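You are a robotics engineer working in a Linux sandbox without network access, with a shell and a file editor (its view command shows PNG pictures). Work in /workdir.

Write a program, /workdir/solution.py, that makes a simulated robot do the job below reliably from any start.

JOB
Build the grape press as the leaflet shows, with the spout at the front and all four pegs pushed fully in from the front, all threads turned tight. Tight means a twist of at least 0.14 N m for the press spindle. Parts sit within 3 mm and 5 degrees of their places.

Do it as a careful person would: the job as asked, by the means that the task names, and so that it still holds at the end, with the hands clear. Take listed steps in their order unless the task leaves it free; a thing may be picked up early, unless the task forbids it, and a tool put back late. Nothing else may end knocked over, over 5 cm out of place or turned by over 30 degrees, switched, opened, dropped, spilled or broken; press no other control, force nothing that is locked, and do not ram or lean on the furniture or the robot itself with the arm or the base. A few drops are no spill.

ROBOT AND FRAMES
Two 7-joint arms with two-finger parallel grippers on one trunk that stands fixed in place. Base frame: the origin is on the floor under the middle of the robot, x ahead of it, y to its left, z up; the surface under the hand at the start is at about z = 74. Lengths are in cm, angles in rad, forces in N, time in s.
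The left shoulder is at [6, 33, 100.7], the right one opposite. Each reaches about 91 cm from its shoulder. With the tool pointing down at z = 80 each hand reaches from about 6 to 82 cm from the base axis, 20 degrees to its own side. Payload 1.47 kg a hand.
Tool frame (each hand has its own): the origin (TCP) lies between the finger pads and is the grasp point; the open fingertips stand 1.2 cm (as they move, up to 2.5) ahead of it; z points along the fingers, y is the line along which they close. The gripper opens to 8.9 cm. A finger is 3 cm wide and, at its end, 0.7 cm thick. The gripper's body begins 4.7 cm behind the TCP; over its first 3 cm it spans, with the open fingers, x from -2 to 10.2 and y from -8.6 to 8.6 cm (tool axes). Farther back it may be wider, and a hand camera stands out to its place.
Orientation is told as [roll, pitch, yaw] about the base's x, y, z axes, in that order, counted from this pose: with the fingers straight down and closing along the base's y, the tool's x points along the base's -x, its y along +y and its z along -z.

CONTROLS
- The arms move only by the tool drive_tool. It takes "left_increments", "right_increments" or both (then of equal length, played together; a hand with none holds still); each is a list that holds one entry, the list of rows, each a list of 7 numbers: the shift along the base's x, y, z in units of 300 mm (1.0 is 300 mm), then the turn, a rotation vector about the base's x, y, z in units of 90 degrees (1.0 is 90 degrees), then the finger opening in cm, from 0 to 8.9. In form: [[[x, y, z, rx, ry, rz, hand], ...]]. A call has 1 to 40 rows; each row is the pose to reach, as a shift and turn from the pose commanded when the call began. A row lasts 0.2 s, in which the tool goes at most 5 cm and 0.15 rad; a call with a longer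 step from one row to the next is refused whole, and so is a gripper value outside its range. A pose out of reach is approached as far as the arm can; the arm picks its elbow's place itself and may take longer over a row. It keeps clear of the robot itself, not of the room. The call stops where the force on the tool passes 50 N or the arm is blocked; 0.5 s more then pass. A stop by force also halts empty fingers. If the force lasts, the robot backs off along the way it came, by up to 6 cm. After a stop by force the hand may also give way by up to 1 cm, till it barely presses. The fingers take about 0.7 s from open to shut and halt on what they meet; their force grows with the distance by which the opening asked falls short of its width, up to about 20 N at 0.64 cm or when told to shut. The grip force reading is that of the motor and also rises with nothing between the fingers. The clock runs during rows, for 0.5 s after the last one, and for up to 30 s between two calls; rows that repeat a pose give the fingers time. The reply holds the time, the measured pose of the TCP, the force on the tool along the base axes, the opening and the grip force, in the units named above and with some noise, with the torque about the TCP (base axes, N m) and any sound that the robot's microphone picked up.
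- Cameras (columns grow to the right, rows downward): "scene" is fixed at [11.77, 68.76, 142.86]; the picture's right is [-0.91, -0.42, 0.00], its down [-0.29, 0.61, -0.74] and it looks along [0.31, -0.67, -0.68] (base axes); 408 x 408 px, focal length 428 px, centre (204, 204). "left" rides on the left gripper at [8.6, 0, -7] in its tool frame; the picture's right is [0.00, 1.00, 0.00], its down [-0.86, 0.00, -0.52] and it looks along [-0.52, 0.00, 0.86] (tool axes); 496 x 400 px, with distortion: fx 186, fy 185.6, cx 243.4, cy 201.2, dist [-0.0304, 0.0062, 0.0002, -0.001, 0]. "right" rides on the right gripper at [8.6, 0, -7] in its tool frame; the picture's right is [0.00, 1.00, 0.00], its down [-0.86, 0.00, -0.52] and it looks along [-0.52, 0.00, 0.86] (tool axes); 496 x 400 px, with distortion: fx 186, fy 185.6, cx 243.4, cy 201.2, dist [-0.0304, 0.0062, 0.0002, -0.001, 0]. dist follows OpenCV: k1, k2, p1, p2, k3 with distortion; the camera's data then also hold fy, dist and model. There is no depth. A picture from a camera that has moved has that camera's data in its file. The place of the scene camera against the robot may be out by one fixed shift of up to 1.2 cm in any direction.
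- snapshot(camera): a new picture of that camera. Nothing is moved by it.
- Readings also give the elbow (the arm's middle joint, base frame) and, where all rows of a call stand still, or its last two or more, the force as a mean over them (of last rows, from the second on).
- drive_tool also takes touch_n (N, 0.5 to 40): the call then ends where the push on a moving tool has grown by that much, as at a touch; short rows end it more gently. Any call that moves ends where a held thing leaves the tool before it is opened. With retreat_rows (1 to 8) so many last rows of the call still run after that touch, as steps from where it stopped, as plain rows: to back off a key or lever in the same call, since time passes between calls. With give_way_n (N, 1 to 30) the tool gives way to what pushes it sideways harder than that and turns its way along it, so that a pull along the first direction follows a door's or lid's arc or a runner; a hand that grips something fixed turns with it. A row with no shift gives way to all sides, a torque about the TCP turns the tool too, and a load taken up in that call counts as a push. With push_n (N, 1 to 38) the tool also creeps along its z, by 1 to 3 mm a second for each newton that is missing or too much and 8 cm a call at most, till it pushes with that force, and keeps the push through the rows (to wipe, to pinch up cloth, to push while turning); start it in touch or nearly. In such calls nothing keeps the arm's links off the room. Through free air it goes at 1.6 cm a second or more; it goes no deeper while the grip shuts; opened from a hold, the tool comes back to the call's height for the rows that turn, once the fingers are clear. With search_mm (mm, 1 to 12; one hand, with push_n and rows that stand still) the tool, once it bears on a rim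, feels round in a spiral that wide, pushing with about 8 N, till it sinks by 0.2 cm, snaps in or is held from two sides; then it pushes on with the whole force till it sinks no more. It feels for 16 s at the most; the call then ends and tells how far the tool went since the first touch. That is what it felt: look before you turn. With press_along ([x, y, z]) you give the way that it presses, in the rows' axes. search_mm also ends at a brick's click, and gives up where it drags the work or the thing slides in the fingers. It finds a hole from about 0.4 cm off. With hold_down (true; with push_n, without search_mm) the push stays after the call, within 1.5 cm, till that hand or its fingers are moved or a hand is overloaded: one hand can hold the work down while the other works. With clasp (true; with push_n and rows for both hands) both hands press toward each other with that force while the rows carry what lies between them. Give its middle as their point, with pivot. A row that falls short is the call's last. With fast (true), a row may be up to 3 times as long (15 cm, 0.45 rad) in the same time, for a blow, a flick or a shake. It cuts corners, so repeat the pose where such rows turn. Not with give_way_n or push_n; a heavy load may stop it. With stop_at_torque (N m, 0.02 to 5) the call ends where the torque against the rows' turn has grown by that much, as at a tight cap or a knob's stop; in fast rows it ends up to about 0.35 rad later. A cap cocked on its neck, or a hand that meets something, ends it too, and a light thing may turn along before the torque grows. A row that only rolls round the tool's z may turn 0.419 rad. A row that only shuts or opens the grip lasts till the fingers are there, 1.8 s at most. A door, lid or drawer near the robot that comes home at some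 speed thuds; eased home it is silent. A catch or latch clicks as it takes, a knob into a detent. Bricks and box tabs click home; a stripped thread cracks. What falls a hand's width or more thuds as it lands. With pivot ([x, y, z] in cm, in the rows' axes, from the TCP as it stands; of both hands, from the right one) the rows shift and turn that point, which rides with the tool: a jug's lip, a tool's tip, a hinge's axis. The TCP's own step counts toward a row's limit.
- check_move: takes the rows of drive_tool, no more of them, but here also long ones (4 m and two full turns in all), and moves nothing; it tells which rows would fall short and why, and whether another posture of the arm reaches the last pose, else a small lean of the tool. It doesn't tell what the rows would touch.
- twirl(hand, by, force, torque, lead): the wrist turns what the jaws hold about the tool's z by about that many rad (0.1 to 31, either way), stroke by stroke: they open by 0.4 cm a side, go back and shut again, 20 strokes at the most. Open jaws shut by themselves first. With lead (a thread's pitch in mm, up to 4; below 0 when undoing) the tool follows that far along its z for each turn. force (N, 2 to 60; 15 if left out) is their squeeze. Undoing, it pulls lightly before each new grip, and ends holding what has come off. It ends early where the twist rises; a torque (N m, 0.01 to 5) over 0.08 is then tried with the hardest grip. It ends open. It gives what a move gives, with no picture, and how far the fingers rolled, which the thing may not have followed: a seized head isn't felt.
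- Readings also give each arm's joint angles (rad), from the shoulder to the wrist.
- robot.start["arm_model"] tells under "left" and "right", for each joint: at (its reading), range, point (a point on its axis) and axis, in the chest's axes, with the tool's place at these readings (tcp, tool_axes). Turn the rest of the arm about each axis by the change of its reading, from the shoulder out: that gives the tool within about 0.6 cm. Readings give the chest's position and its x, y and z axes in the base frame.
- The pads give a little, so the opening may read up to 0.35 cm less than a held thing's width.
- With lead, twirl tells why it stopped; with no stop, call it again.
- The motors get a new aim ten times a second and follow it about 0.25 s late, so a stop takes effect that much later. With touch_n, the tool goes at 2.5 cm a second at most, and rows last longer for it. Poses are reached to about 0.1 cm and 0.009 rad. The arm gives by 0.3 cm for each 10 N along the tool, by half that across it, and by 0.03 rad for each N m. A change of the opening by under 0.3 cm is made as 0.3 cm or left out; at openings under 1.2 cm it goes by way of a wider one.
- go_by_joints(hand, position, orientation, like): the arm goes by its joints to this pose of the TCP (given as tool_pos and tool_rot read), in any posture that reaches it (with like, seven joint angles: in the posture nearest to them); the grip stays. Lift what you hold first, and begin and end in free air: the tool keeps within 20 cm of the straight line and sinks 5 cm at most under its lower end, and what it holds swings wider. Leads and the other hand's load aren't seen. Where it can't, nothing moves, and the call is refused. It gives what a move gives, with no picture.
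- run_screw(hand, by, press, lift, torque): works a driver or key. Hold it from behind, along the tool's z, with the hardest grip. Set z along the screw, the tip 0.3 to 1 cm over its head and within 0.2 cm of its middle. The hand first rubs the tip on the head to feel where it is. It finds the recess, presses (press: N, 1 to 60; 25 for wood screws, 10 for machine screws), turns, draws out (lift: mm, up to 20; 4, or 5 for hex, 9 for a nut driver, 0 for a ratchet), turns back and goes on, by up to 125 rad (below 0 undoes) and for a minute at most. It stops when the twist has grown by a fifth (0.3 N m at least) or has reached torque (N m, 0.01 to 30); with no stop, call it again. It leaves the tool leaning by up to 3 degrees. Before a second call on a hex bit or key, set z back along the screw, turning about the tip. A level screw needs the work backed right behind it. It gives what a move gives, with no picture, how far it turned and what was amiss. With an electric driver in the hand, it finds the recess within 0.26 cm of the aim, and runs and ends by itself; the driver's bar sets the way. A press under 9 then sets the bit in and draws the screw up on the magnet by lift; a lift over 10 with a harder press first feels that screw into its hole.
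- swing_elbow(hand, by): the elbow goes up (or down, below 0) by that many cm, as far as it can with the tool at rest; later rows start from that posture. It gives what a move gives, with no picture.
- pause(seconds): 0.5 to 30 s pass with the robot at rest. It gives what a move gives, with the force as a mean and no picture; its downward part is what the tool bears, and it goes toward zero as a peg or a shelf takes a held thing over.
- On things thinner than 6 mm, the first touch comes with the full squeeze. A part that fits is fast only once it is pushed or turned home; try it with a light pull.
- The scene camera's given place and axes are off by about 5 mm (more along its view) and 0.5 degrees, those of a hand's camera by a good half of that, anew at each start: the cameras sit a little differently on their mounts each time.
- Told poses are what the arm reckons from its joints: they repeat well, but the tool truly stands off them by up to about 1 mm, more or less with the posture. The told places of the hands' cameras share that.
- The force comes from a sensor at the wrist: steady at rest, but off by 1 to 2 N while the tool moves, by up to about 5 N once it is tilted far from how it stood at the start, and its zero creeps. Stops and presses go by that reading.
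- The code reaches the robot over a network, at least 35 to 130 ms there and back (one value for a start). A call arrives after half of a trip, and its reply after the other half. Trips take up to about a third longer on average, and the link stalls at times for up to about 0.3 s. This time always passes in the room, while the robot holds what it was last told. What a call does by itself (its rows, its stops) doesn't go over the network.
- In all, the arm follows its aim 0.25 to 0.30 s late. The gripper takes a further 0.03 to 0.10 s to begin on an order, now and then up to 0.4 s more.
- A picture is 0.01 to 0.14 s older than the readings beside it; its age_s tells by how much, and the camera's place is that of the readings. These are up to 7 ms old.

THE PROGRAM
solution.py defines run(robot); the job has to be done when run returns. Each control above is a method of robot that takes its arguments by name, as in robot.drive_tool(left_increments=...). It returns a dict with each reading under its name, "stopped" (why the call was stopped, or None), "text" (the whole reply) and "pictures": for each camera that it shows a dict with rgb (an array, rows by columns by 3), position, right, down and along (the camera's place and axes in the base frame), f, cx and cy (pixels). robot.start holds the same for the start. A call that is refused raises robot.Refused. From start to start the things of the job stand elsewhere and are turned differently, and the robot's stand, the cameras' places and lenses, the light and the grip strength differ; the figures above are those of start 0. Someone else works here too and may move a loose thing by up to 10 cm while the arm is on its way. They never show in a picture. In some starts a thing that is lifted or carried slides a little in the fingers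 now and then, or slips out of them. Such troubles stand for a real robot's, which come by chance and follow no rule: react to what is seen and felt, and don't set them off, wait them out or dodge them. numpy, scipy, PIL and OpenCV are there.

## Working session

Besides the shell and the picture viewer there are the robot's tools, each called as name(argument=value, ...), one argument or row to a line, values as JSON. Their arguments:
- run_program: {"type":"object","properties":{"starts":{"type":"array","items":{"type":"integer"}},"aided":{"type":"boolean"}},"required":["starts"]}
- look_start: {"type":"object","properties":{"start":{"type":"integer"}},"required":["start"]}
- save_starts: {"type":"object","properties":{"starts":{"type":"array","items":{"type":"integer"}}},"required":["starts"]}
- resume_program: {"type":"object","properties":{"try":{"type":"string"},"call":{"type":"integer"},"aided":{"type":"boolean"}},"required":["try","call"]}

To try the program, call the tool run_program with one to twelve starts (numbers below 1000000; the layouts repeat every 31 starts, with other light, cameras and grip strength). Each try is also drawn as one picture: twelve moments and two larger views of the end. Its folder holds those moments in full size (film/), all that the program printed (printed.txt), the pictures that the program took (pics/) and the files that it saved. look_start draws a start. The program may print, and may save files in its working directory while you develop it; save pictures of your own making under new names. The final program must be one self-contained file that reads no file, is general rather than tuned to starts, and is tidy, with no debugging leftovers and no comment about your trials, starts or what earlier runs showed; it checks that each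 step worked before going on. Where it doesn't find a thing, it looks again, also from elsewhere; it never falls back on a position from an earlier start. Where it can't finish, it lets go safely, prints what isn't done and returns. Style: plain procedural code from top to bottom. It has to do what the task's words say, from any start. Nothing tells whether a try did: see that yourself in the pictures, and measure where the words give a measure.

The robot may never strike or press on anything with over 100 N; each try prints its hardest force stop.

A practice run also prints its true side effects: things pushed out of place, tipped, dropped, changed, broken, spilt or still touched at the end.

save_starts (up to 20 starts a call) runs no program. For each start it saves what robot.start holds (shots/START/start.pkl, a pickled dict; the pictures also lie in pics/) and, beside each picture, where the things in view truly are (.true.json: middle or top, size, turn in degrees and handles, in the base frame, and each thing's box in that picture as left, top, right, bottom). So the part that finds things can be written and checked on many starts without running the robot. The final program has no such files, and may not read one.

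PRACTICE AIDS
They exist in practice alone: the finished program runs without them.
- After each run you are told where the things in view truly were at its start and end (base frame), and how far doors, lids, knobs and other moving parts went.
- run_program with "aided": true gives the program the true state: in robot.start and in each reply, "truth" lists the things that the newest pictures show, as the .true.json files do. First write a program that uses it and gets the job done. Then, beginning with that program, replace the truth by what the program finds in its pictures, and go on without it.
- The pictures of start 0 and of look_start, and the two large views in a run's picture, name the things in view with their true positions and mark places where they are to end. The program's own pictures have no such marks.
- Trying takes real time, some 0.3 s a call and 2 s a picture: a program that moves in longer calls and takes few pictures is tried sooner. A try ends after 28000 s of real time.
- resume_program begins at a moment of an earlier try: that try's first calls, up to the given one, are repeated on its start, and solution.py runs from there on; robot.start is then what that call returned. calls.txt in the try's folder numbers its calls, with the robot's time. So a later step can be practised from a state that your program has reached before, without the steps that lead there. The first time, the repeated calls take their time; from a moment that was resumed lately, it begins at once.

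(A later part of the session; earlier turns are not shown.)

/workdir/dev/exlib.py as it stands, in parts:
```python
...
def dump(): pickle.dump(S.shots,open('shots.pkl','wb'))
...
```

run_program(
  starts=[0],
)

```text
start 0: the program ran to its end; ended at 126 s after 109 calls; force stops 0; side effects: none; picture: runs/005_start0/film.png
truly, at the start (base frame, cm): must pan middle [41.7, -36.9, 75.0], turned 21.0 degrees; grape basket middle [60.1, -24.4, 77.7], turned -32.0 degrees; pressing plate middle [39.0, -60.3, 76.1], turned -150.0 degrees; thrust block middle [57.7, -48.0, 75.2], turned -55.0 degrees; press beam middle [48.2, 27.5, 75.9], turned 86.0 degrees; press post middle [31.5, 31.2, 75.6], turned -67.0 degrees; walnut peg middle [37.4, 18.7, 76.5], turned -122.0 degrees; walnut peg middle [32.5, 10.9, 76.5], turned -122.0 degrees; press post middle [68.4, 6.6, 75.6], turned 179.0 degrees; walnut peg middle [35.0, 14.8, 76.5], turned -122.0 degrees; walnut peg middle [30.1, 7.0, 76.5], turned -122.0 degrees; press spindle middle [69.6, 21.4, 78.8], turned 92.0 degrees; peg holder middle [34.6, 12.4, 75.3], turned -122.0 degrees; post holder middle [59.5, 17.0, 75.9], turned -90.0 degrees
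truly, at the end (base frame, cm): must pan middle [41.7, -36.9, 75.0], turned 21.0 degrees; grape basket middle [60.1, -24.4, 77.7], turned -32.0 degrees; press beam middle [48.2, 27.5, 75.9], turned 86.0 degrees; press post middle [31.5, 31.2, 75.6], turned -67.0 degrees; walnut peg middle [37.4, 18.7, 76.5], turned -122.0 degrees; walnut peg middle [32.5, 10.9, 76.5], turned -122.0 degrees; walnut peg middle [35.0, 14.8, 76.5], turned -122.0 degrees; walnut peg middle [30.1, 7.0, 76.5], turned -122.0 degrees; press leaflet middle [85.5, -11.3, 87.3], turned -91.0 degrees; post holder middle [59.5, 17.0, 75.9], turned -90.0 degrees; peg holder middle [34.6, 12.4, 75.3], turned -122.0 degrees
, -1.555, 1.777, -1.199, 1.815, -2.272]
beam_mort [52.1 37.5 79.5] [-0.08  0.03 -0.02] [1.953, -1.482, -1.527, 1.866, -1.293, 1.798, -2.44]
holder [61.9 17.  85.1] [ 0.02 -0.01  0.  ] [2.779, -1.386, -1.581, 1.059, -1.152, 1.932, -2.379]
spindle0 [67.5 21.4 84.5] [-0.   -0.03  0.02] [2.218, -1.388, -1.588, 1.932, -1.855, 1.234, -2.046]
spindle1 [71.5 21.4 86.3] [-0.46  0.19 -0.21] [3.081, -1.377, -1.67, 0.429, -1.319, 1.902, -2.759]
spindle2 [68.7 18.9 86.1] [-0.06  0.02  0.03] [2.752, -1.162, -1.808, 1.326, -1.401, 1.621, -1.051]
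post0 [30.4 33.9 81.1] [0.04 0.08 0.09] [0.677, -1.361, -1.445, 2.979, -1.161, 1.105, -0.74]
post1 [32.1 29.7 81.7] [ 0.03  0.02 -0.07] [1.648, -0.658, -1.302, 2.66, -0.913, 1.307, -0.101]
pegs0 [31.8 14.  79.2] [ 0.01 -0.01 -0.  ] [1.386, -0.253, -1.052, 2.897, -1.494, 0.136, 1.246]
pegs1 [34.1 11.5 81.8] [-0.03 -0.01  0.  ] [1.044, -0.04, -0.243, 2.569, -0.478, 0.764, -0.916]
pegs2 [35.1 12.1 81.9] [-0.05 -0.09 -0.01] [0.908, 0.061, -0.293, 2.412, 0.049, 0.913, 0.049]
pan0 [ 44.6 -36.9  80.1] [-0.11 -0.11  0.12] [1.819, -1.028, -1.71, 2.114, -0.922, 1.485, -2.522]
pan1 [ 40.3 -36.9  80. ] [-0.07 -0.04 -0.02] [0.99, -0.899, -1.58, 2.878, -1.988, 0.569, -2.019]
pan2 [ 41.7 -37.4  81.7] [ 0.04 -0.03 -0.02] [1.332, -0.759, -1.484, 2.55, -0.972, 0.96, -0.997]
basket0 [ 63.  -24.4  84.1] [-0.   -0.02  0.08] [2.679, -1.173, -1.936, 1.131, -0.862, 1.749, -2.574]
basket1 [ 58.7 -24.4  84. ] [-0.01 -0.04  0.06] [2.054, -0.653, -1.883, 2.276, -1.593, 0.567, -1.817]
basket2 [ 60.1 -24.9  85.7] [-0.03 -0.01  0.01] [2.321, -0.75, -1.972, 1.838, -0.761, 1.091, -0.935]
block0 [ 60.6 -48.   80.1] [-0.04 -0.02 -0.03] [2.276, -1.178, -1.986, 1.246, -0.969, 1.696, -2.913]
block1 [ 56.3 -48.   80. ] [0.05 0.02 0.02] [1.503, -0.946, -1.92, 2.271, -1.684, 0.48, -2.381]
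block2 [ 57.7 -48.5  81.7] [ 0.01 -0.03  0.  ] [1.88, -0.838, -1.986, 1.874, -0.871, 1.059, -1.311]
plate0 [ 41.9 -60.3  81.1] [0.06 0.02 0.03] [1.511, -1.047, -1.761, 1.897, -1.061, 1.614, -3.007]
plate1 [ 37.6 -60.3  81. ] [-0.01 -0.06  0.04] [0.939, -0.176, -1.691, 2.628, 1.119, 0.222, 1.285]
plate2 [ 39.  -60.8  82.7] [-0.02 -0.02 -0.04] [-1.981, 0.382, 1.286, 2.335, -0.513, 0.775, -1.904]
leaf_a [ 77.9 -26.   86.7] [-0.   -0.01 -0.01] [-0.641, 0.93, 0.948, 1.607, -1.515, 0.562, -2.107]
leaf_b [ 79.9 -26.   92.7] [-0.07 -0.02  0.03] [-0.63, 0.902, 1.019, 1.508, -1.34, 0.658, -2.271]
leaf_c [ 79.8 -17.   85.1] [ 0.07 -0.1  -0.07] [-0.393, 1.026, 0.899, 1.428, -1.548, 0.654, -2.007]
```

```bash
cd /workdir; cat > dev/mont.py <<'EOF'
import sys,pickle,cv2,numpy as np
def mont(ims,cols,out):
    while len(ims)%cols: ims.append(np.zeros_like(ims[0]))
    cv2.imwrite(out,np.vstack([np.hstack(ims[i:i+cols]) for i in range(0,len(ims),cols)]))
if __name__=='__main__':
    sh=pickle.load(open(sys.argv[1]+'/shots.pkl','rb'))
    sc=float(sys.argv[2]); cols=int(sys.argv[3]); names=sys.argv[4:]
    ims=[]
    for n,c,p,r in sh:
        if any(n==k or (k.endswith('*') and n.startswith(k[:-1])) for k in names):
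            im=cv2.resize(p['rgb'][:,:,::-1][:350],None,fx=sc,fy=sc,interpolation=cv2.INTER_CUBIC).copy()
            cv2.putText(im,n,(5,20),0,0.6,(255,255,0),2); ims.append(im)
    mont(ims,cols,'/workdir/tmp/a.png')
EOF
python3 dev/mont.py runs/005_start0 1.0 3 'base*'
```

```text
(no output)
```

View /workdir/tmp/a.png

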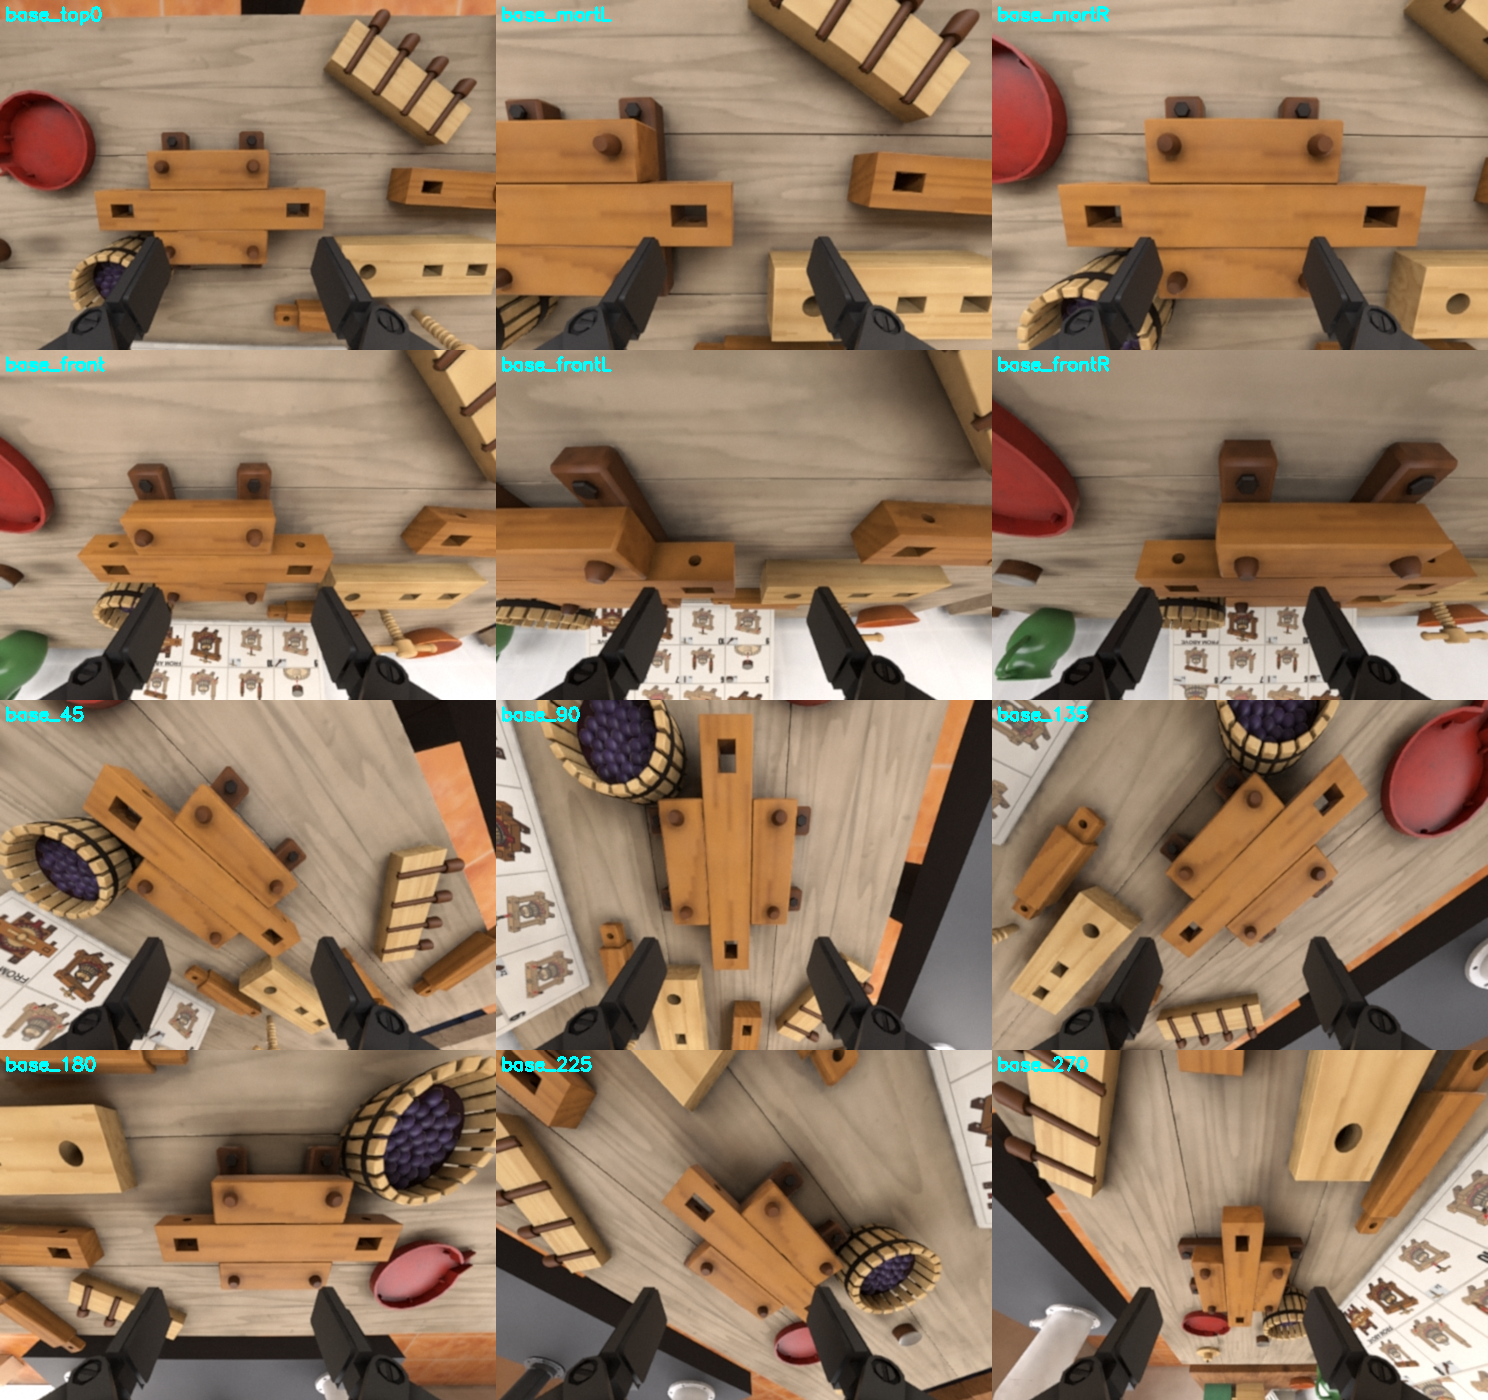

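```bash
cd /workdir; python3 dev/mont.py runs/005_start0 1.0 3 beam_0 beam_front beam_nut beam_mort holder 'spindle*' 'post*' pegs0 pegs1;cp tmp/a.png tmp/b.png;  python3 dev/mont.py runs/005_start0 1.0 3 'pan*' 'basket*' block0 block1 plate1 plate0 leaf_b leaf_c
```

```text
(no output)
```

View /workdir/tmp/b.png

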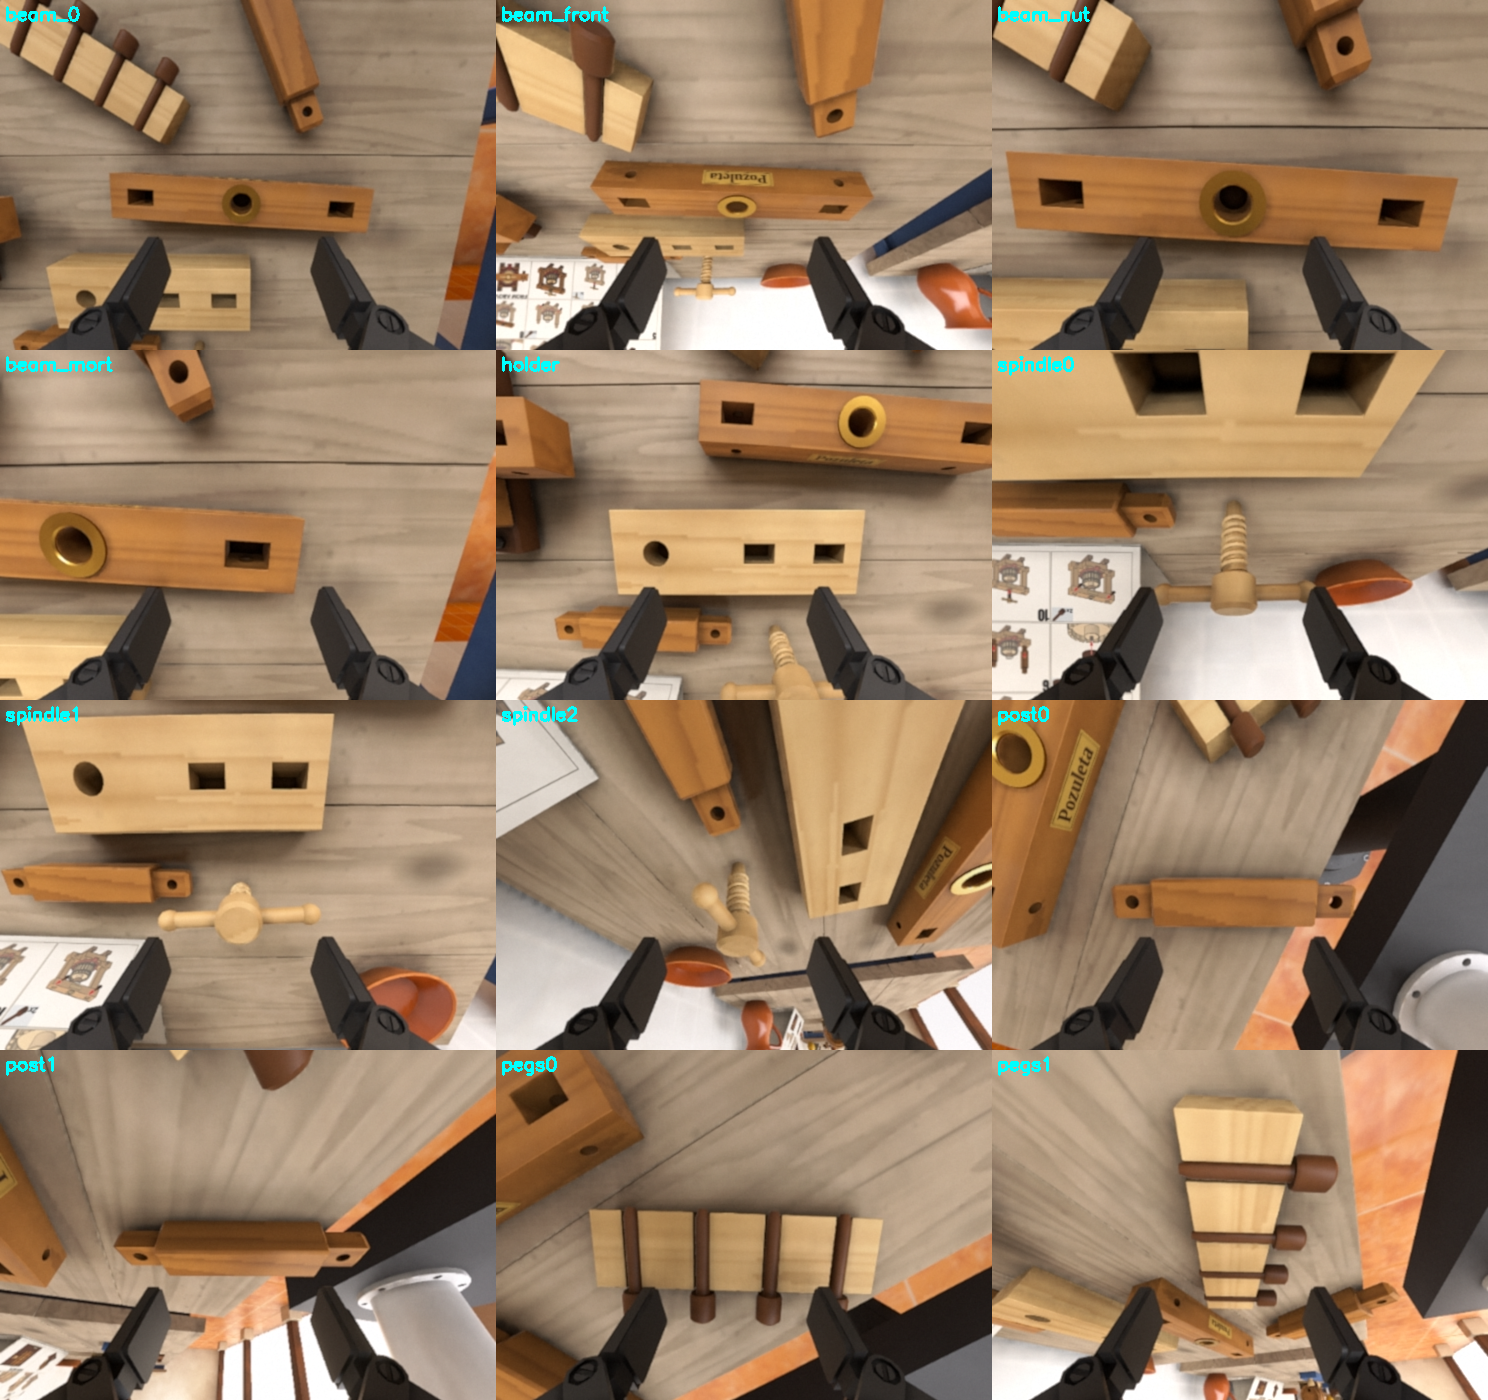

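View /workdir/tmp/a.png

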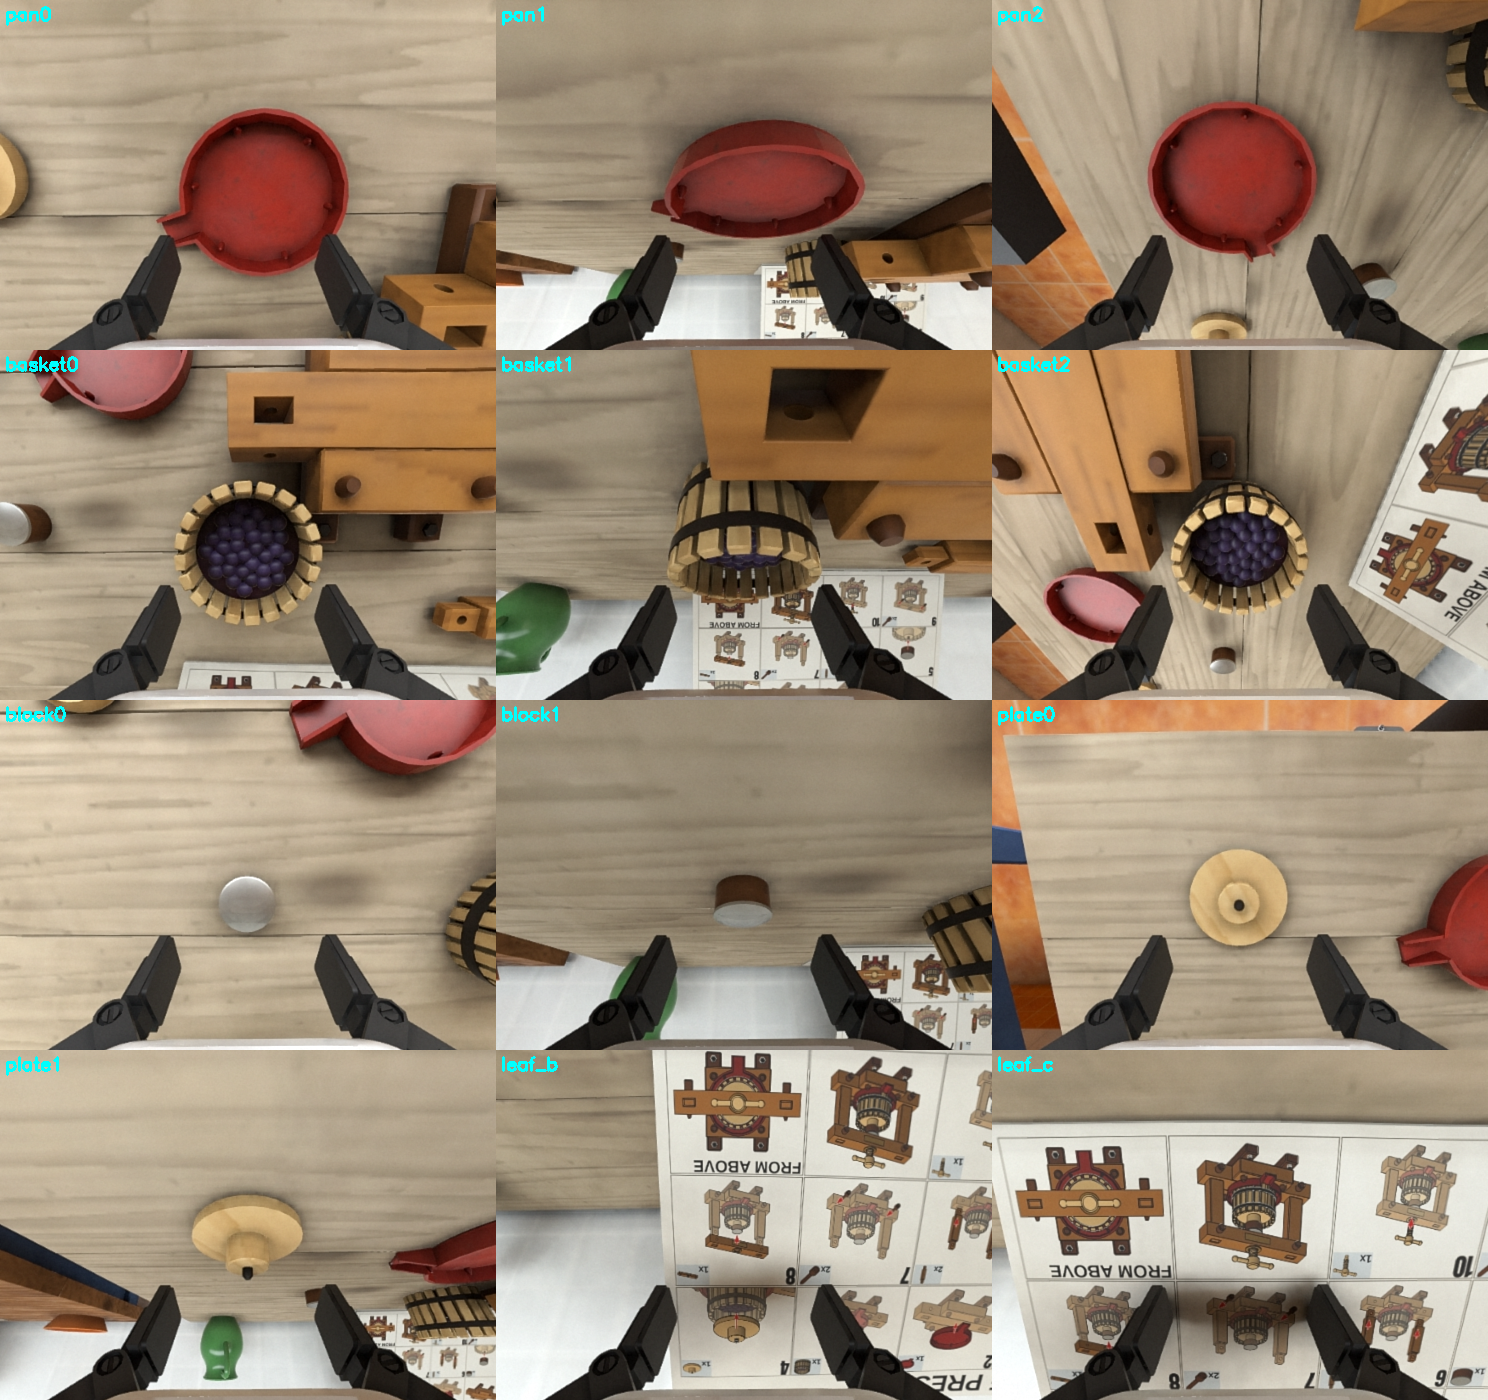

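```bash
cd /workdir; cat > dev/crop.py <<'EOF'
import sys,pickle,cv2,numpy as np
sh={n:p for n,c,p,r in pickle.load(open(sys.argv[1]+'/shots.pkl','rb'))}
W=int(sys.argv[2]); cols=int(sys.argv[3]); ims=[]
for a in sys.argv[4:]:
    n,x,y,r=a.split(','); x,y,r=int(x),int(y),int(r)
    im=sh[n]['rgb'][:,:,::-1]; s=W/(2*r)
    M=np.array([[s,0,-(x-r)*s],[0,s,-(y-r)*s]],float)
    o=cv2.warpAffine(im,M,(W,W),flags=cv2.INTER_CUBIC)
    cv2.putText(o,a,(5,15),0,0.5,(255,255,0),1); ims.append(o)
while len(ims)%cols: ims.append(np.zeros_like(ims[0]))
cv2.imwrite('/workdir/tmp/a.png',np.vstack([np.hstack(ims[i:i+cols]) for i in range(0,len(ims),cols)]))
EOF
python3 dev/crop.py runs/005_start0 480 3 leaf_c,262,155,75 leaf_c,98,150,80 spindle0,243,205,65 pan0,215,205,65 plate1,247,190,60 post1,145,200,45
```

```text
(no output)
```

View /workdir/tmp/a.png

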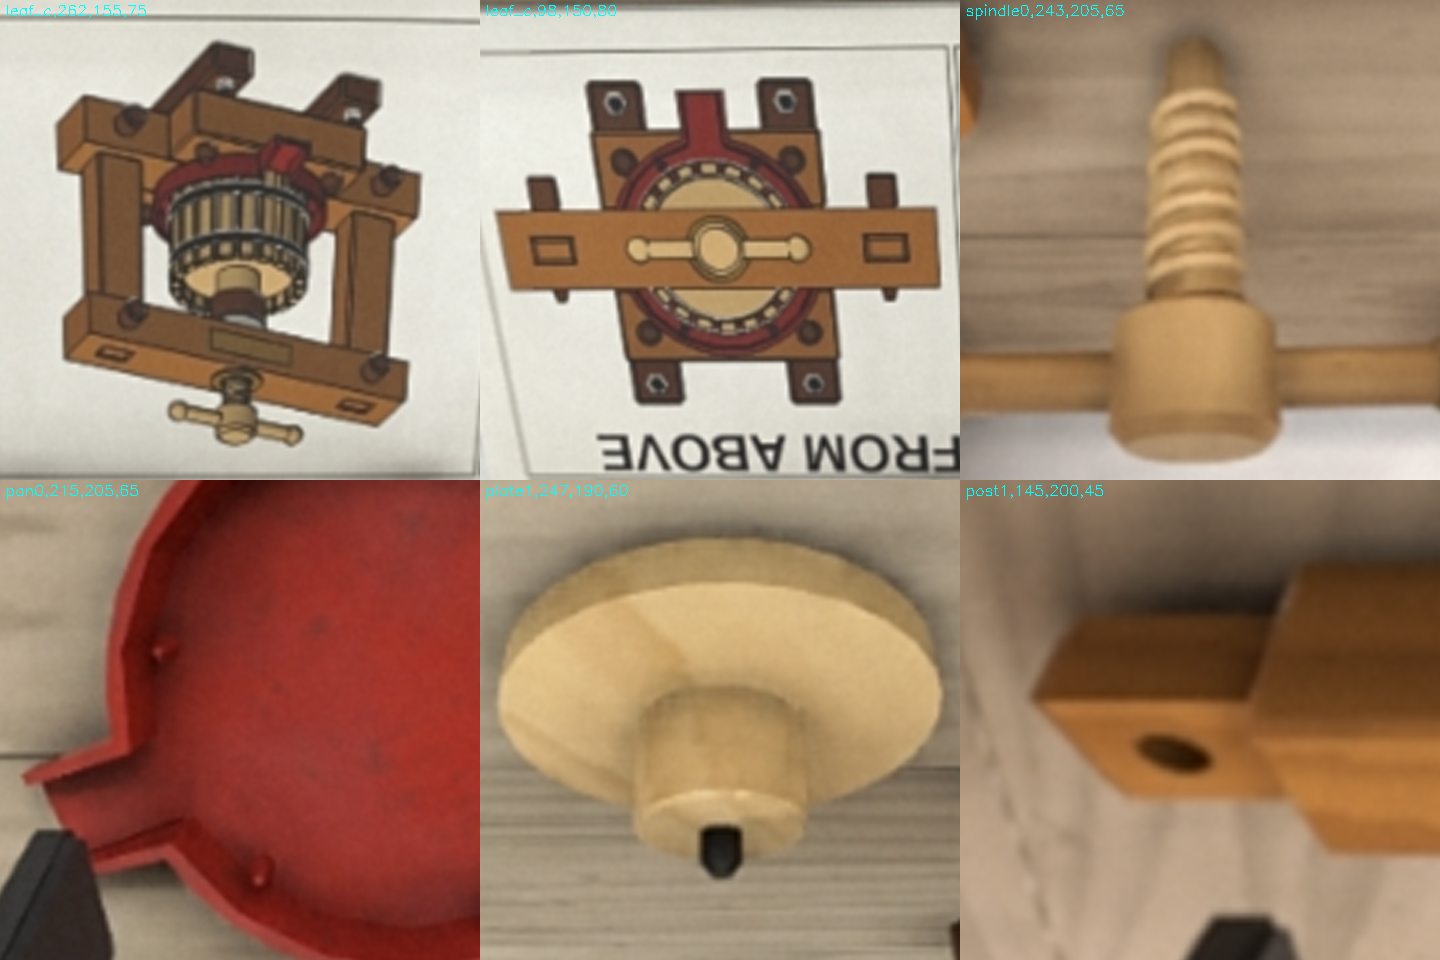

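```bash
cd /workdir; cat > dev/tri.py <<'EOF'
import pickle,numpy as np,cv2
sh={n:p for n,c,p,r in pickle.load(open('runs/005_start0/shots.pkl','rb'))}
def ray(p,u,v):
    K=np.array([[p['f'],0,p['cx']],[0,p['fy'],p['cy']],[0,0,1]])
    x,y=cv2.undistortPoints(np.array([[[u,v]]],float),K,np.array(p['dist']))[0,0]
    d=p['along']+p['right']*x+p['down']*y
    return p['position'],d/np.linalg.norm(d)
def tri(*obs):
    A=np.zeros((3,3));b=np.zeros(3)
    for n,u,v in obs:
        o,d=ray(sh[n],u,v); M=np.eye(3)-np.outer(d,d);A+=M;b+=M@o
    return np.linalg.solve(A,b).round(2)
print('mortR',tri(('base_top0',122,210),('base_mortR',111,216),('base_45',125,113),('base_90',231,56),('base_180',374,194),('base_front',111,219)))
print('mortL',tri(('base_top0',298,209),('base_mortL',192,215),('base_mortR',389,216),('base_45',272,237),('base_180',186,194),('base_front',299,219)))
print('holeL',tri(('base_front',300,194),('base_frontL',199,210)))
print('holeR',tri(('base_front',114,194),('base_frontR',186,208)))
print('stud',tri(('base_top0',253,168),('base_mortL',108,145),('base_mortR',331,146),('base_front',254,190)))
print('cheek',tri(('base_top0',268,150),('base_mortL',143,119),('base_mortR',351,121)))
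print('foot',tri(('base_top0',263,132),('base_mortR',327,98),('base_front',271,121)))
print('bolt',tri(('base_top0',252,140),('base_mortR',311,109),('base_front',255,136),('base_frontL',90,136)))
EOF
python3 dev/tri.py
```

```text
mortR [ 50.09 -22.7   80.08]
mortL [50.09 -1.47 80.06]
holeL [47.7  -1.57 78.25]
holeR [ 47.77 -22.71  78.2 ]
stud [45.05 -6.91 80.73]
cheek [43.11 -5.04 79.63]
foot [40.41 -5.36 76.11]
bolt [41.5  -6.86 76.61]
```

```bash
cd /workdir; cat > dev/m_vis.py <<'EOF'
import numpy as np, cv2
from scipy.spatial import cKDTree
from scipy.spatial.transform import Rotation as Rot
def rotv(v): return Rot.from_rotvec(v).as_matrix()
def make_view(p,cam):
    rgb=np.ascontiguousarray(p['rgb'])
    lab=cv2.cvtColor(rgb.astype(np.float32)/255,cv2.COLOR_RGB2Lab)
    feat=cv2.GaussianBlur(lab*np.float32([1,1.5,1.5]),(0,0),0.6)
    A=np.array([p['right'],p['down'],p['along']],float)
    u,_,vt=np.linalg.svd(A)
    free=np.ones(rgb.shape[:2],np.uint8)
    poly=np.array([[0,330],[85,290],[100,270],[148,226],[170,226],[192,255],[178,325],[165,330],[322,330],[303,255],[312,226],[336,226],[385,270],[410,290],[496,330],[496,400],[0,400]])
    cv2.fillPoly(free,[poly],0)
    return dict(rgb=rgb,feat=feat,A0=u@vt,o0=np.array(p['position'],float),cam=cam,f=np.array([p['f'],p.get('fy',p['f'])]),c=np.array([p['cx'],p['cy']]),dist=np.array(p.get('dist',np.zeros(5))),free=free)
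def campose(v,d):
    A=rotv(d[3:])@v['A0']
    return A,v['o0']+v['A0'].T@d[:3]
def project(v,Ao,X):
    A,o=Ao
    P=(X-o)@A.T
    z=np.maximum(P[...,2],1e-3)
    x=P[...,0]/z;y=P[...,1]/z
    k1,k2,p1,p2,k3=v['dist']
    r2=np.minimum(x*x+y*y,5)
    g=1+r2*(k1+r2*(k2+r2*k3))
    return np.stack([(x*g+2*p1*x*y+p2*(r2+2*x*x))*v['f'][0]+v['c'][0],(y*g+p1*(r2+2*y*y)+2*p2*x*y)*v['f'][1]+v['c'][1]],-1),P
def box(c,s,solid=True): return (-1,np.array(c,float),np.array(s,float)/2,solid)
def cyl(ax,c,d,l,solid=True):
    h=np.full(3,d/2);h[ax]=l/2
    return (ax,np.array(c,float),h,solid)
def outline(model,eye,step):
    K=[];U=[];T=[];E=[];e=0
    for k,(ax,c,h,solid) in enumerate(model):
        segs=[]
        if ax<0:
            for a in range(3):
                b,d=(a+1)%3,(a+2)%3
                n=max(2,int(2*h[a]/step))
                for sb in(-1,1):
                    for sd in(-1,1):
                        u=np.zeros((n,3));u[:,a]=((np.arange(n)+.5)/n*2-1)*max(0.3,1-0.15/h[a]);u[:,b]=sb;u[:,d]=sd
                        segs.append((u,np.tile(np.eye(3)[a],(n,1))))
        else:
            b,d=(ax+1)%3,(ax+2)%3
            n=max(12,int(2*np.pi*h[b]/step));an=np.arange(n)*2*np.pi/n
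            for s in ((-1,1) if h[ax]>0 else (1,)):
                u=np.zeros((n,3));t=np.zeros((n,3))
                u[:,ax]=s;u[:,b]=np.cos(an);u[:,d]=np.sin(an);t[:,b]=-np.sin(an);t[:,d]=np.cos(an)
                segs.append((u,t))
            w=eye-c;rho=np.hypot(w[b],w[d])
            if solid and rho>h[b] and h[ax]>0.15:
                n=max(2,int(2*h[ax]/step))
                for s in(-1,1):
                    a=np.arctan2(w[d],w[b])+s*np.arccos(h[b]/rho)
                    u=np.zeros((n,3));u[:,ax]=((np.arange(n)+.5)/n*2-1)*max(0.3,1-0.15/h[ax]);u[:,b]=np.cos(a);u[:,d]=np.sin(a)
                    segs.append((u,np.tile(np.eye(3)[ax],(n,1))))
        for u,t in segs:
            K.append(np.full(len(u),k));U.append(u);T.append(t);E.append(np.full(len(u),e));e+=1
    return np.concatenate(K),np.concatenate(U),np.concatenate(T),np.concatenate(E)
def points(model,K,U):
    C=np.array([m[1] for m in model]);H=np.array([m[2] for m in model])
    return C[K]+H[K]*U
def hidden(model,eye,X,shrink=0.04):
    d=X-eye;d=np.where(np.abs(d)<1e-9,1e-9,d);hid=np.zeros(len(X),bool)
    for ax,c,h,solid in model:
        if not solid: continue
        h=h-shrink;o=eye-c
        t1=(-h-o)/d;t2=(h-o)/d;lo=np.minimum(t1,t2);hi=np.maximum(t1,t2)
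        if ax<0: a=lo.max(1);b=hi.min(1)
        else:
            i,j=(ax+1)%3,(ax+2)%3
            qa=d[:,i]**2+d[:,j]**2;qb=d[:,i]*o[i]+d[:,j]*o[j];qc=o[i]**2+o[j]**2-h[i]**2
            disc=qb*qb-qa*qc;s=np.sqrt(np.maximum(disc,0))
            a=np.maximum(lo[:,ax],(-qb-s)/qa);b=np.where(disc>0,np.minimum(hi[:,ax],(-qb+s)/qa),-1)
        hid|=(a<b)&(a<1)&(b>0)
    return hid
def visible_edges(v,Ao,model,R,t,others=(),step=0.4):
    eye=R.T@(Ao[1]-t)
    K,U,T,E=outline(model,eye,step)
    X=points(model,K,U);ok=~hidden(model,eye,X)
    W=X@R.T+t
    for m2,R2,t2 in others: ok&=~hidden(m2,R2.T@(Ao[1]-t2),(W-t2)@R2)
    uv,P=project(v,Ao,W);uv2,_=project(v,Ao,W+0.05*T@R.T)
    h,w=v['free'].shape
    ok&=(P[:,2]>2)&(uv[:,0]>4)&(uv[:,0]<w-5)&(uv[:,1]>4)&(uv[:,1]<h-5)
    ij=np.clip(np.round(uv).astype(int),0,[w-1,h-1]);ok&=v['free'][ij[:,1],ij[:,0]]>0
    tg=uv2-uv;L=np.linalg.norm(tg,axis=1);ok&=L>0.3*0.05*v['f'][0]/np.maximum(P[:,2],1)
    tg/=L[:,None]+1e-9
    K,U,E,uv,tg=K[ok],U[ok],E[ok],uv[ok],tg[ok]
    n=np.stack([-tg[:,1],tg[:,0]],1)
    lone=np.ones(len(K),bool)
    if len(K)>1:
        pr=cKDTree(uv).query_pairs(6,output_type='ndarray');i,j=pr.T
        gap=np.abs(((uv[i]-uv[j])*n[i]).sum(1))
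        bad=(E[i]!=E[j])&(np.abs((n[i]*n[j]).sum(1))>0.9)&(gap<3)&(gap>0.02)
        lone[i[bad]]=False;lone[j[bad]]=False
    return K,U,uv,n,lone
def find_edges(v,uv,n,reach):
    s=np.arange(-reach-1,reach+1.01,0.5)
    tg=np.stack([n[:,1],-n[:,0]],1)
    prof=0
    for k in(-1.2,0,1.2):
        q=(uv[:,None]+s[None,:,None]*n[:,None]+k*tg[:,None]).astype(np.float32)
        prof=prof+cv2.remap(v['feat'],q[...,0],q[...,1],cv2.INTER_LINEAR,borderMode=cv2.BORDER_REPLICATE)/3
    g=np.linalg.norm(prof[:,2:]-prof[:,:-2],axis=2);s=s[1:-1]
    peak=(g[:,1:-1]>=g[:,:-2])&(g[:,1:-1]>g[:,2:])
    sc=np.where(peak,np.minimum(g[:,1:-1],15)*np.exp(-0.5*(s[1:-1]/(0.7*reach))**2),0)
    b=sc.argmax(1)+1;i=np.arange(len(uv))
    g0,g1,g2=g[i,b-1],g[i,b],g[i,b+1]
    off=s[b]+0.25*(g0-g2)/np.minimum(g0-2*g1+g2,-1e-6)
    strength=np.where(sc.max(1)>0,g1,0)
    return np.where(strength>0,off,0),strength
EOF
cat > dev/measure.py <<'EOF'
import sys,pickle; sys.path.insert(0,'dev')
from m_vis import *
from scipy.optimize import least_squares
D=np.pi/180
sh=pickle.load(open('runs/005_start0/shots.pkl','rb'))
V={n:make_view(p,c) for n,c,p,r in sh if not n.startswith('leaf')}
Rz=lambda a:Rot.from_euler('z',a,degrees=True).as_matrix()
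Rx=lambda a:Rot.from_euler('x',a,degrees=True).as_matrix()
P=dict(
 bx=50.09,by=-12.08,ba=0,sill_l=27.4,sill_w=4.8,top=6.0,bot=2.2,ch_l=14.2,ch_o=7.0,ch_top=6.0,ms=10.6,ml=2.7,mw=1.7,hz=4.2,hd=1.1,foot_y=5.1,foot_w=3.2,foot_l=19.4,stud=5.1,stud_d=1.4,stud_h=0.9,
 mx=48.2,my=27.5,ma=-4,beam_l=27.4,beam_w=4.8,beam_h=3.6,bms=10.6,bml=2.7,bmw=1.7,bhz=1.8,bhd=1.1,nut_d=4.0,nut_h=0.2,nut_i=2.2,
 p1x=31.5,p1y=31.2,p1a=-67,p2x=68.4,p2y=6.6,p2a=179,post_w=3.6,post_t=3.2,post_b=13.0,post_l=19.4,ten_w=2.6,ten_t=1.6,ph=8.3,phd=1.1,
 hx=59.5,hy=17,ha=0,h_l=23.,h_w=8.,h_h=3.8,h_r=-7.4,h_rd=2.3,h_m1=2.,h_m2=8.4,h_ml=2.8,h_mw=1.8,
 gx=34.6,gy=12.4,ga=-32,g_l=19.,g_w=5.2,g_h=2.6,g_s=4.6,peg_z=2.5,peg_d=1.0,peg_hd=1.8,peg_hl=2.0,peg_0=-4.8,peg_1=2.8,
 sx=69.6,sy=21.4,sa=2,sp_h=9.7,hub_d=3.2,hub_0=7.2,bar_d=1.2,bar_z=8.4,bar_l=10.,ball=1.6,th_d=2.0,th_0=1.5,tip_d=1.4,
 nx=41.7-0.45,ny=-36.9+1.17,na=111,pan_d=13.2,pan_i=12.4,pan_h=2.,sp_l=9.1,sp_w=2.6,sp_hh=1.5,
 kx=60.1,ky=-24.4,bk_d=10.2,bk_i=8.6,bk_h=7.5,
 tx=57.7,ty=-48.,bl_d=4.0,bl_h=2.4,
 lx=39.,ly=-60.3,pl_d=8.2,pl_h=1.0,ph_d=3.0,ph_h=3.2,pin_d=0.8,pin_h=4.2)
for c in 'lr':
    for i in range(6): P[f'c{c}{i}']=0.
def bodies(P):
    class p: pass
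    p.__dict__; p=type('p',(),P)
    zc=(p.top+p.bot)/2;hh=p.top-p.bot
    base=[box((0,0,zc),(p.sill_w,p.sill_l,hh))]
    for s in(-1,1):
        base+=[box((s*(p.ch_o+p.sill_w/2)/2,0,(p.ch_top+p.bot)/2),(p.ch_o-p.sill_w/2,p.ch_l,p.ch_top-p.bot)),box((0,s*p.foot_y,p.bot/2),(p.foot_l,p.foot_w,p.bot)),
          box((0,s*p.ms,zc),(p.mw,p.ml,hh),False),cyl(0,(0,s*p.ms,p.hz),p.hd,p.sill_w,False)]
        for u in(-1,1): base+=[cyl(2,(s*p.stud,u*p.stud,p.top+p.stud_h/2),p.stud_d,p.stud_h)]
    beam=[box((0,0,p.beam_h/2),(p.beam_w,p.beam_l,p.beam_h)),cyl(2,(0,0,p.beam_h+p.nut_h),p.nut_d,0,False),cyl(2,(0,0,p.beam_h+p.nut_h),p.nut_i,0,False)]
    for s in(-1,1): beam+=[box((0,s*p.bms,p.beam_h/2),(p.bmw,p.bml,p.beam_h),False),cyl(0,(0,s*p.bms,p.bhz),p.bhd,p.beam_w,False)]
    post=[box((0,0,0),(p.post_w,p.post_t,p.post_b))]
    for s in(-1,1): post+=[box((0,0,s*(p.post_l+p.post_b)/4),(p.ten_w,p.ten_t,(p.post_l-p.post_b)/2)),cyl(1,(0,0,s*p.ph),p.phd,p.ten_t,False)]
    hold=[box((0,0,p.h_h/2),(p.h_w,p.h_l,p.h_h)),cyl(2,(0,p.h_r,p.h_h),p.h_rd,0,False)]+[box((0,m,p.h_h/2),(p.h_mw,p.h_ml,p.h_h),False) for m in(p.h_m1,p.h_m2)]
    pegs=[box((0,0,p.g_h/2),(p.g_w,p.g_l,p.g_h))]
    for k in(-1.5,-.5,.5,1.5):
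        pegs+=[cyl(0,(p.peg_0+p.peg_hl/2,k*p.g_s,p.peg_z),p.peg_hd,p.peg_hl),cyl(0,((p.peg_0+p.peg_hl+p.peg_1)/2,k*p.g_s,p.peg_z),p.peg_d,p.peg_1-p.peg_0-p.peg_hl)]
    spin=[cyl(2,(0,0,(p.sp_h+p.hub_0)/2),p.hub_d,p.sp_h-p.hub_0),cyl(1,(0,0,p.bar_z),p.bar_d,p.bar_l),cyl(2,(0,0,(p.hub_0+p.th_0)/2),p.th_d,p.hub_0-p.th_0),cyl(2,(0,0,p.th_0/2),p.tip_d,p.th_0)]
    pan=[cyl(2,(0,0,p.pan_h/2),p.pan_d,p.pan_h),cyl(2,(0,0,p.pan_h),p.pan_i,0,False),box((-(p.sp_l+6)/2,0,p.sp_hh/2),(p.sp_l-6,p.sp_w,p.sp_hh))]
    bk=[cyl(2,(0,0,p.bk_h/2),p.bk_d,p.bk_h),cyl(2,(0,0,p.bk_h),p.bk_i,0,False)]
    bl=[cyl(2,(0,0,p.bl_h/2),p.bl_d,p.bl_h)]
    pl=[cyl(2,(0,0,p.pl_h/2),p.pl_d,p.pl_h),cyl(2,(0,0,(p.pl_h+p.ph_h)/2),p.ph_d,p.ph_h-p.pl_h),cyl(2,(0,0,(p.pin_h+p.ph_h)/2),p.pin_d,p.pin_h-p.ph_h)]
    T=lambda x,y,z=0:np.array([x,y,74+z])
    return [(base,Rz(p.ba),T(p.bx,p.by)),(beam,Rz(p.ma),T(p.mx,p.my)),(post,Rz(p.p1a)@Rx(90),T(p.p1x,p.p1y,p.post_t/2)),(post,Rz(p.p2a)@Rx(90),T(p.p2x,p.p2y,p.post_t/2)),
      (hold,Rz(p.ha),T(p.hx,p.hy)),(pegs,Rz(p.ga),T(p.gx,p.gy)),(spin,Rz(p.sa),T(p.sx,p.sy)),(pan,Rz(p.na-90+90),T(p.nx,p.ny)),(bk,np.eye(3),T(p.kx,p.ky)),(bl,np.eye(3),T(p.tx,p.ty)),(pl,np.eye(3),T(p.lx,p.ly))]
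P['nx']=41.7+1.25*np.cos(111*D);P['ny']=-36.9+1.25*np.sin(111*D)
def cal(P,c): return np.array([P[f'c{c[0]}{i}'] for i in range(6)])*[1,1,1,.05,.05,.05]
keys=list(P);x0=np.array([P[k] for k in keys],float)
def measure(P,reach):
    B=bodies(P);obs=[]
    for n,v in V.items():
        Ao=campose(v,cal(P,v['cam']))
        for i,(m,R,t) in enumerate(B):
            if np.linalg.norm(t-Ao[1])>30: continue
            K,U,uv,nn,lone=visible_edges(v,Ao,m,R,t,B[:i]+B[i+1:],0.5)
            if lone.sum()<3: continue
            K,U,uv,nn=K[lone],U[lone],uv[lone],nn[lone]
            off,st=find_edges(v,uv,nn,reach);g=st>2.5
            obs.append((n,i,K[g],U[g],uv[g]+nn[g]*off[g,None],nn[g],np.minimum(st[g],8)/8))
    return obs
def resid(x,obs):
    P=dict(zip(keys,x));B=bodies(P);out=[];Ao={n:campose(v,cal(P,v['cam'])) for n,v in V.items()}
    for n,i,K,U,m,nn,w in obs:
        mod,R,t=B[i];uv,_=project(V[n],Ao[n],points(mod,K,U)@R.T+t)
        out.append(((uv-m)*nn).sum(1)*w)
    return np.concatenate(out+[(x-x0)*2])
if __name__=='__main__':
    x=x0.copy()
    for reach in(6,5,4,3,2.5,2,2):
        obs=measure(dict(zip(keys,x)),reach)
        r=resid(x,obs);J=np.stack([(resid(x+1e-4*e,obs)-r)/1e-4 for e in np.eye(len(x))],1)
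        dx=np.zeros(len(x))
        for it in range(8):
            rr=r+J@dx;w=1/(1+(rr/(reach/4))**2);w[-len(x):]=1
            dx=-np.linalg.solve(J.T@(J*w[:,None]),J.T@(w*r))
        x+=dx;print(reach,len(r),np.median(np.abs(r)))
    P=dict(zip(keys,x));print(' '.join(f'{k}={v:.2f}' for k,v in P.items()));pickle.dump(P,open('tmp/P.pkl','wb'))
    B=bodies(P)
    for n,v in V.items():
        im=cv2.resize(v['rgb'][:,:,::-1],None,fx=3,fy=3,interpolation=cv2.INTER_CUBIC);Ao=campose(v,cal(P,v['cam']))
        for i,(m,R,t) in enumerate(B):
            K,U,uv,nn,lone=visible_edges(v,Ao,m,R,t,B[:i]+B[i+1:],0.25)
            for q,l in zip(uv,lone): cv2.circle(im,(int((q[0]*3+1)*16),int((q[1]*3+1)*16)),16,(255,255,0) if l else (255,0,255),-1,cv2.LINE_AA,4)
        cv2.imwrite(f'tmp/ov_{n}.png',im)
EOF
time python3 dev/measure.py
```

```text
6 12632 1.278839106676651
5 10925 0.37112174809583026
4 10919 0.32047332199682055
3 10761 0.30130137311435456
2.5 10926 0.2909710773138726
2 10577 0.2762107205428459
2 10570 0.27053130335679576
bx=50.10 by=-11.90 ba=-0.04 sill_l=27.35 sill_w=4.76 top=5.94 bot=2.49 ch_l=14.01 ch_o=7.00 ch_top=5.75 ms=10.52 ml=2.68 mw=1.67 hz=4.17 hd=0.95 foot_y=5.16 foot_w=3.07 foot_l=19.23 stud=5.18 stud_d=1.51 stud_h=0.51 mx=48.31 my=27.59 ma=-3.55 beam_l=27.31 beam_w=4.78 beam_h=3.53 bms=10.50 bml=2.66 bmw=1.65 bhz=1.80 bhd=0.95 nut_d=3.99 nut_h=0.21 nut_i=2.17 p1x=31.52 p1y=31.28 p1a=-67.35 p2x=68.43 p2y=6.68 p2a=178.80 post_w=3.53 post_t=2.98 post_b=12.36 post_l=19.05 ten_w=2.58 ten_t=1.64 ph=8.02 phd=0.94 hx=59.57 hy=17.10 ha=0.04 h_l=22.96 h_w=7.98 h_h=3.72 h_r=-7.50 h_rd=2.34 h_m1=1.98 h_m2=8.48 h_ml=2.81 h_mw=1.82 gx=34.72 gy=12.47 ga=-32.31 g_l=18.96 g_w=5.18 g_h=2.55 g_s=4.60 peg_z=2.39 peg_d=1.08 peg_hd=1.69 peg_hl=1.95 peg_0=-4.70 peg_1=2.57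 sx=69.61 sy=21.55 sa=2.41 sp_h=9.52 hub_d=3.10 hub_0=7.30 bar_d=1.13 bar_z=8.32 bar_l=11.06 ball=1.60 th_d=2.08 th_0=2.02 tip_d=1.28 nx=41.30 ny=-35.60 na=111.06 pan_d=12.59 pan_i=12.40 pan_h=1.99 sp_l=9.16 sp_w=2.71 sp_hh=1.49 kx=60.20 ky=-24.30 bk_d=10.37 bk_i=8.84 bk_h=7.37 tx=57.76 ty=-47.96 bl_d=4.26 bl_h=2.25 lx=39.02 ly=-60.25 pl_d=8.46 pl_h=1.19 ph_d=3.12 ph_h=3.28 pin_d=0.62 pin_h=4.14 cl0=0.23 cl1=-0.01 cl2=0.20 cl3=-0.04 cl4=0.02 cl5=-0.03 cr0=-0.11 cr1=-0.12 cr2=-0.28 cr3=0.07 cr4=0.14 cr5=-0.10
real	0m19.445s
user	0m19.509s
sys	0m0.700s
```

```bash
cd /workdir; cat > dev/ovc.py <<'EOF'
import sys,cv2,numpy as np
W=int(sys.argv[1]); cols=int(sys.argv[2]); ims=[]
for a in sys.argv[3:]:
    n,x,y,r=a.split(','); x,y,r=int(x)*3,int(y)*3,int(r)*3
    im=cv2.imread(f'tmp/ov_{n}.png'); s=W/(2*r)
    M=np.array([[s,0,-(x-r)*s],[0,s,-(y-r)*s]],float)
    o=cv2.warpAffine(im,M,(W,W),flags=cv2.INTER_CUBIC)
    cv2.putText(o,a,(5,15),0,0.5,(255,255,0),1); ims.append(o)
while len(ims)%cols: ims.append(np.zeros_like(ims[0]))
cv2.imwrite('/workdir/tmp/a.png',np.vstack([np.hstack(ims[i:i+cols]) for i in range(0,len(ims),cols)]))
EOF
python3 dev/ovc.py 500 3 base_frontL,150,170,100 post0,190,200,80 pegs1,270,140,90 spindle0,243,205,90 pan0,250,195,100 pan1,260,180,110 basket1,250,190,90 plate1,247,190,65 basket0,250,200,85
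```

```text
(no output)
```

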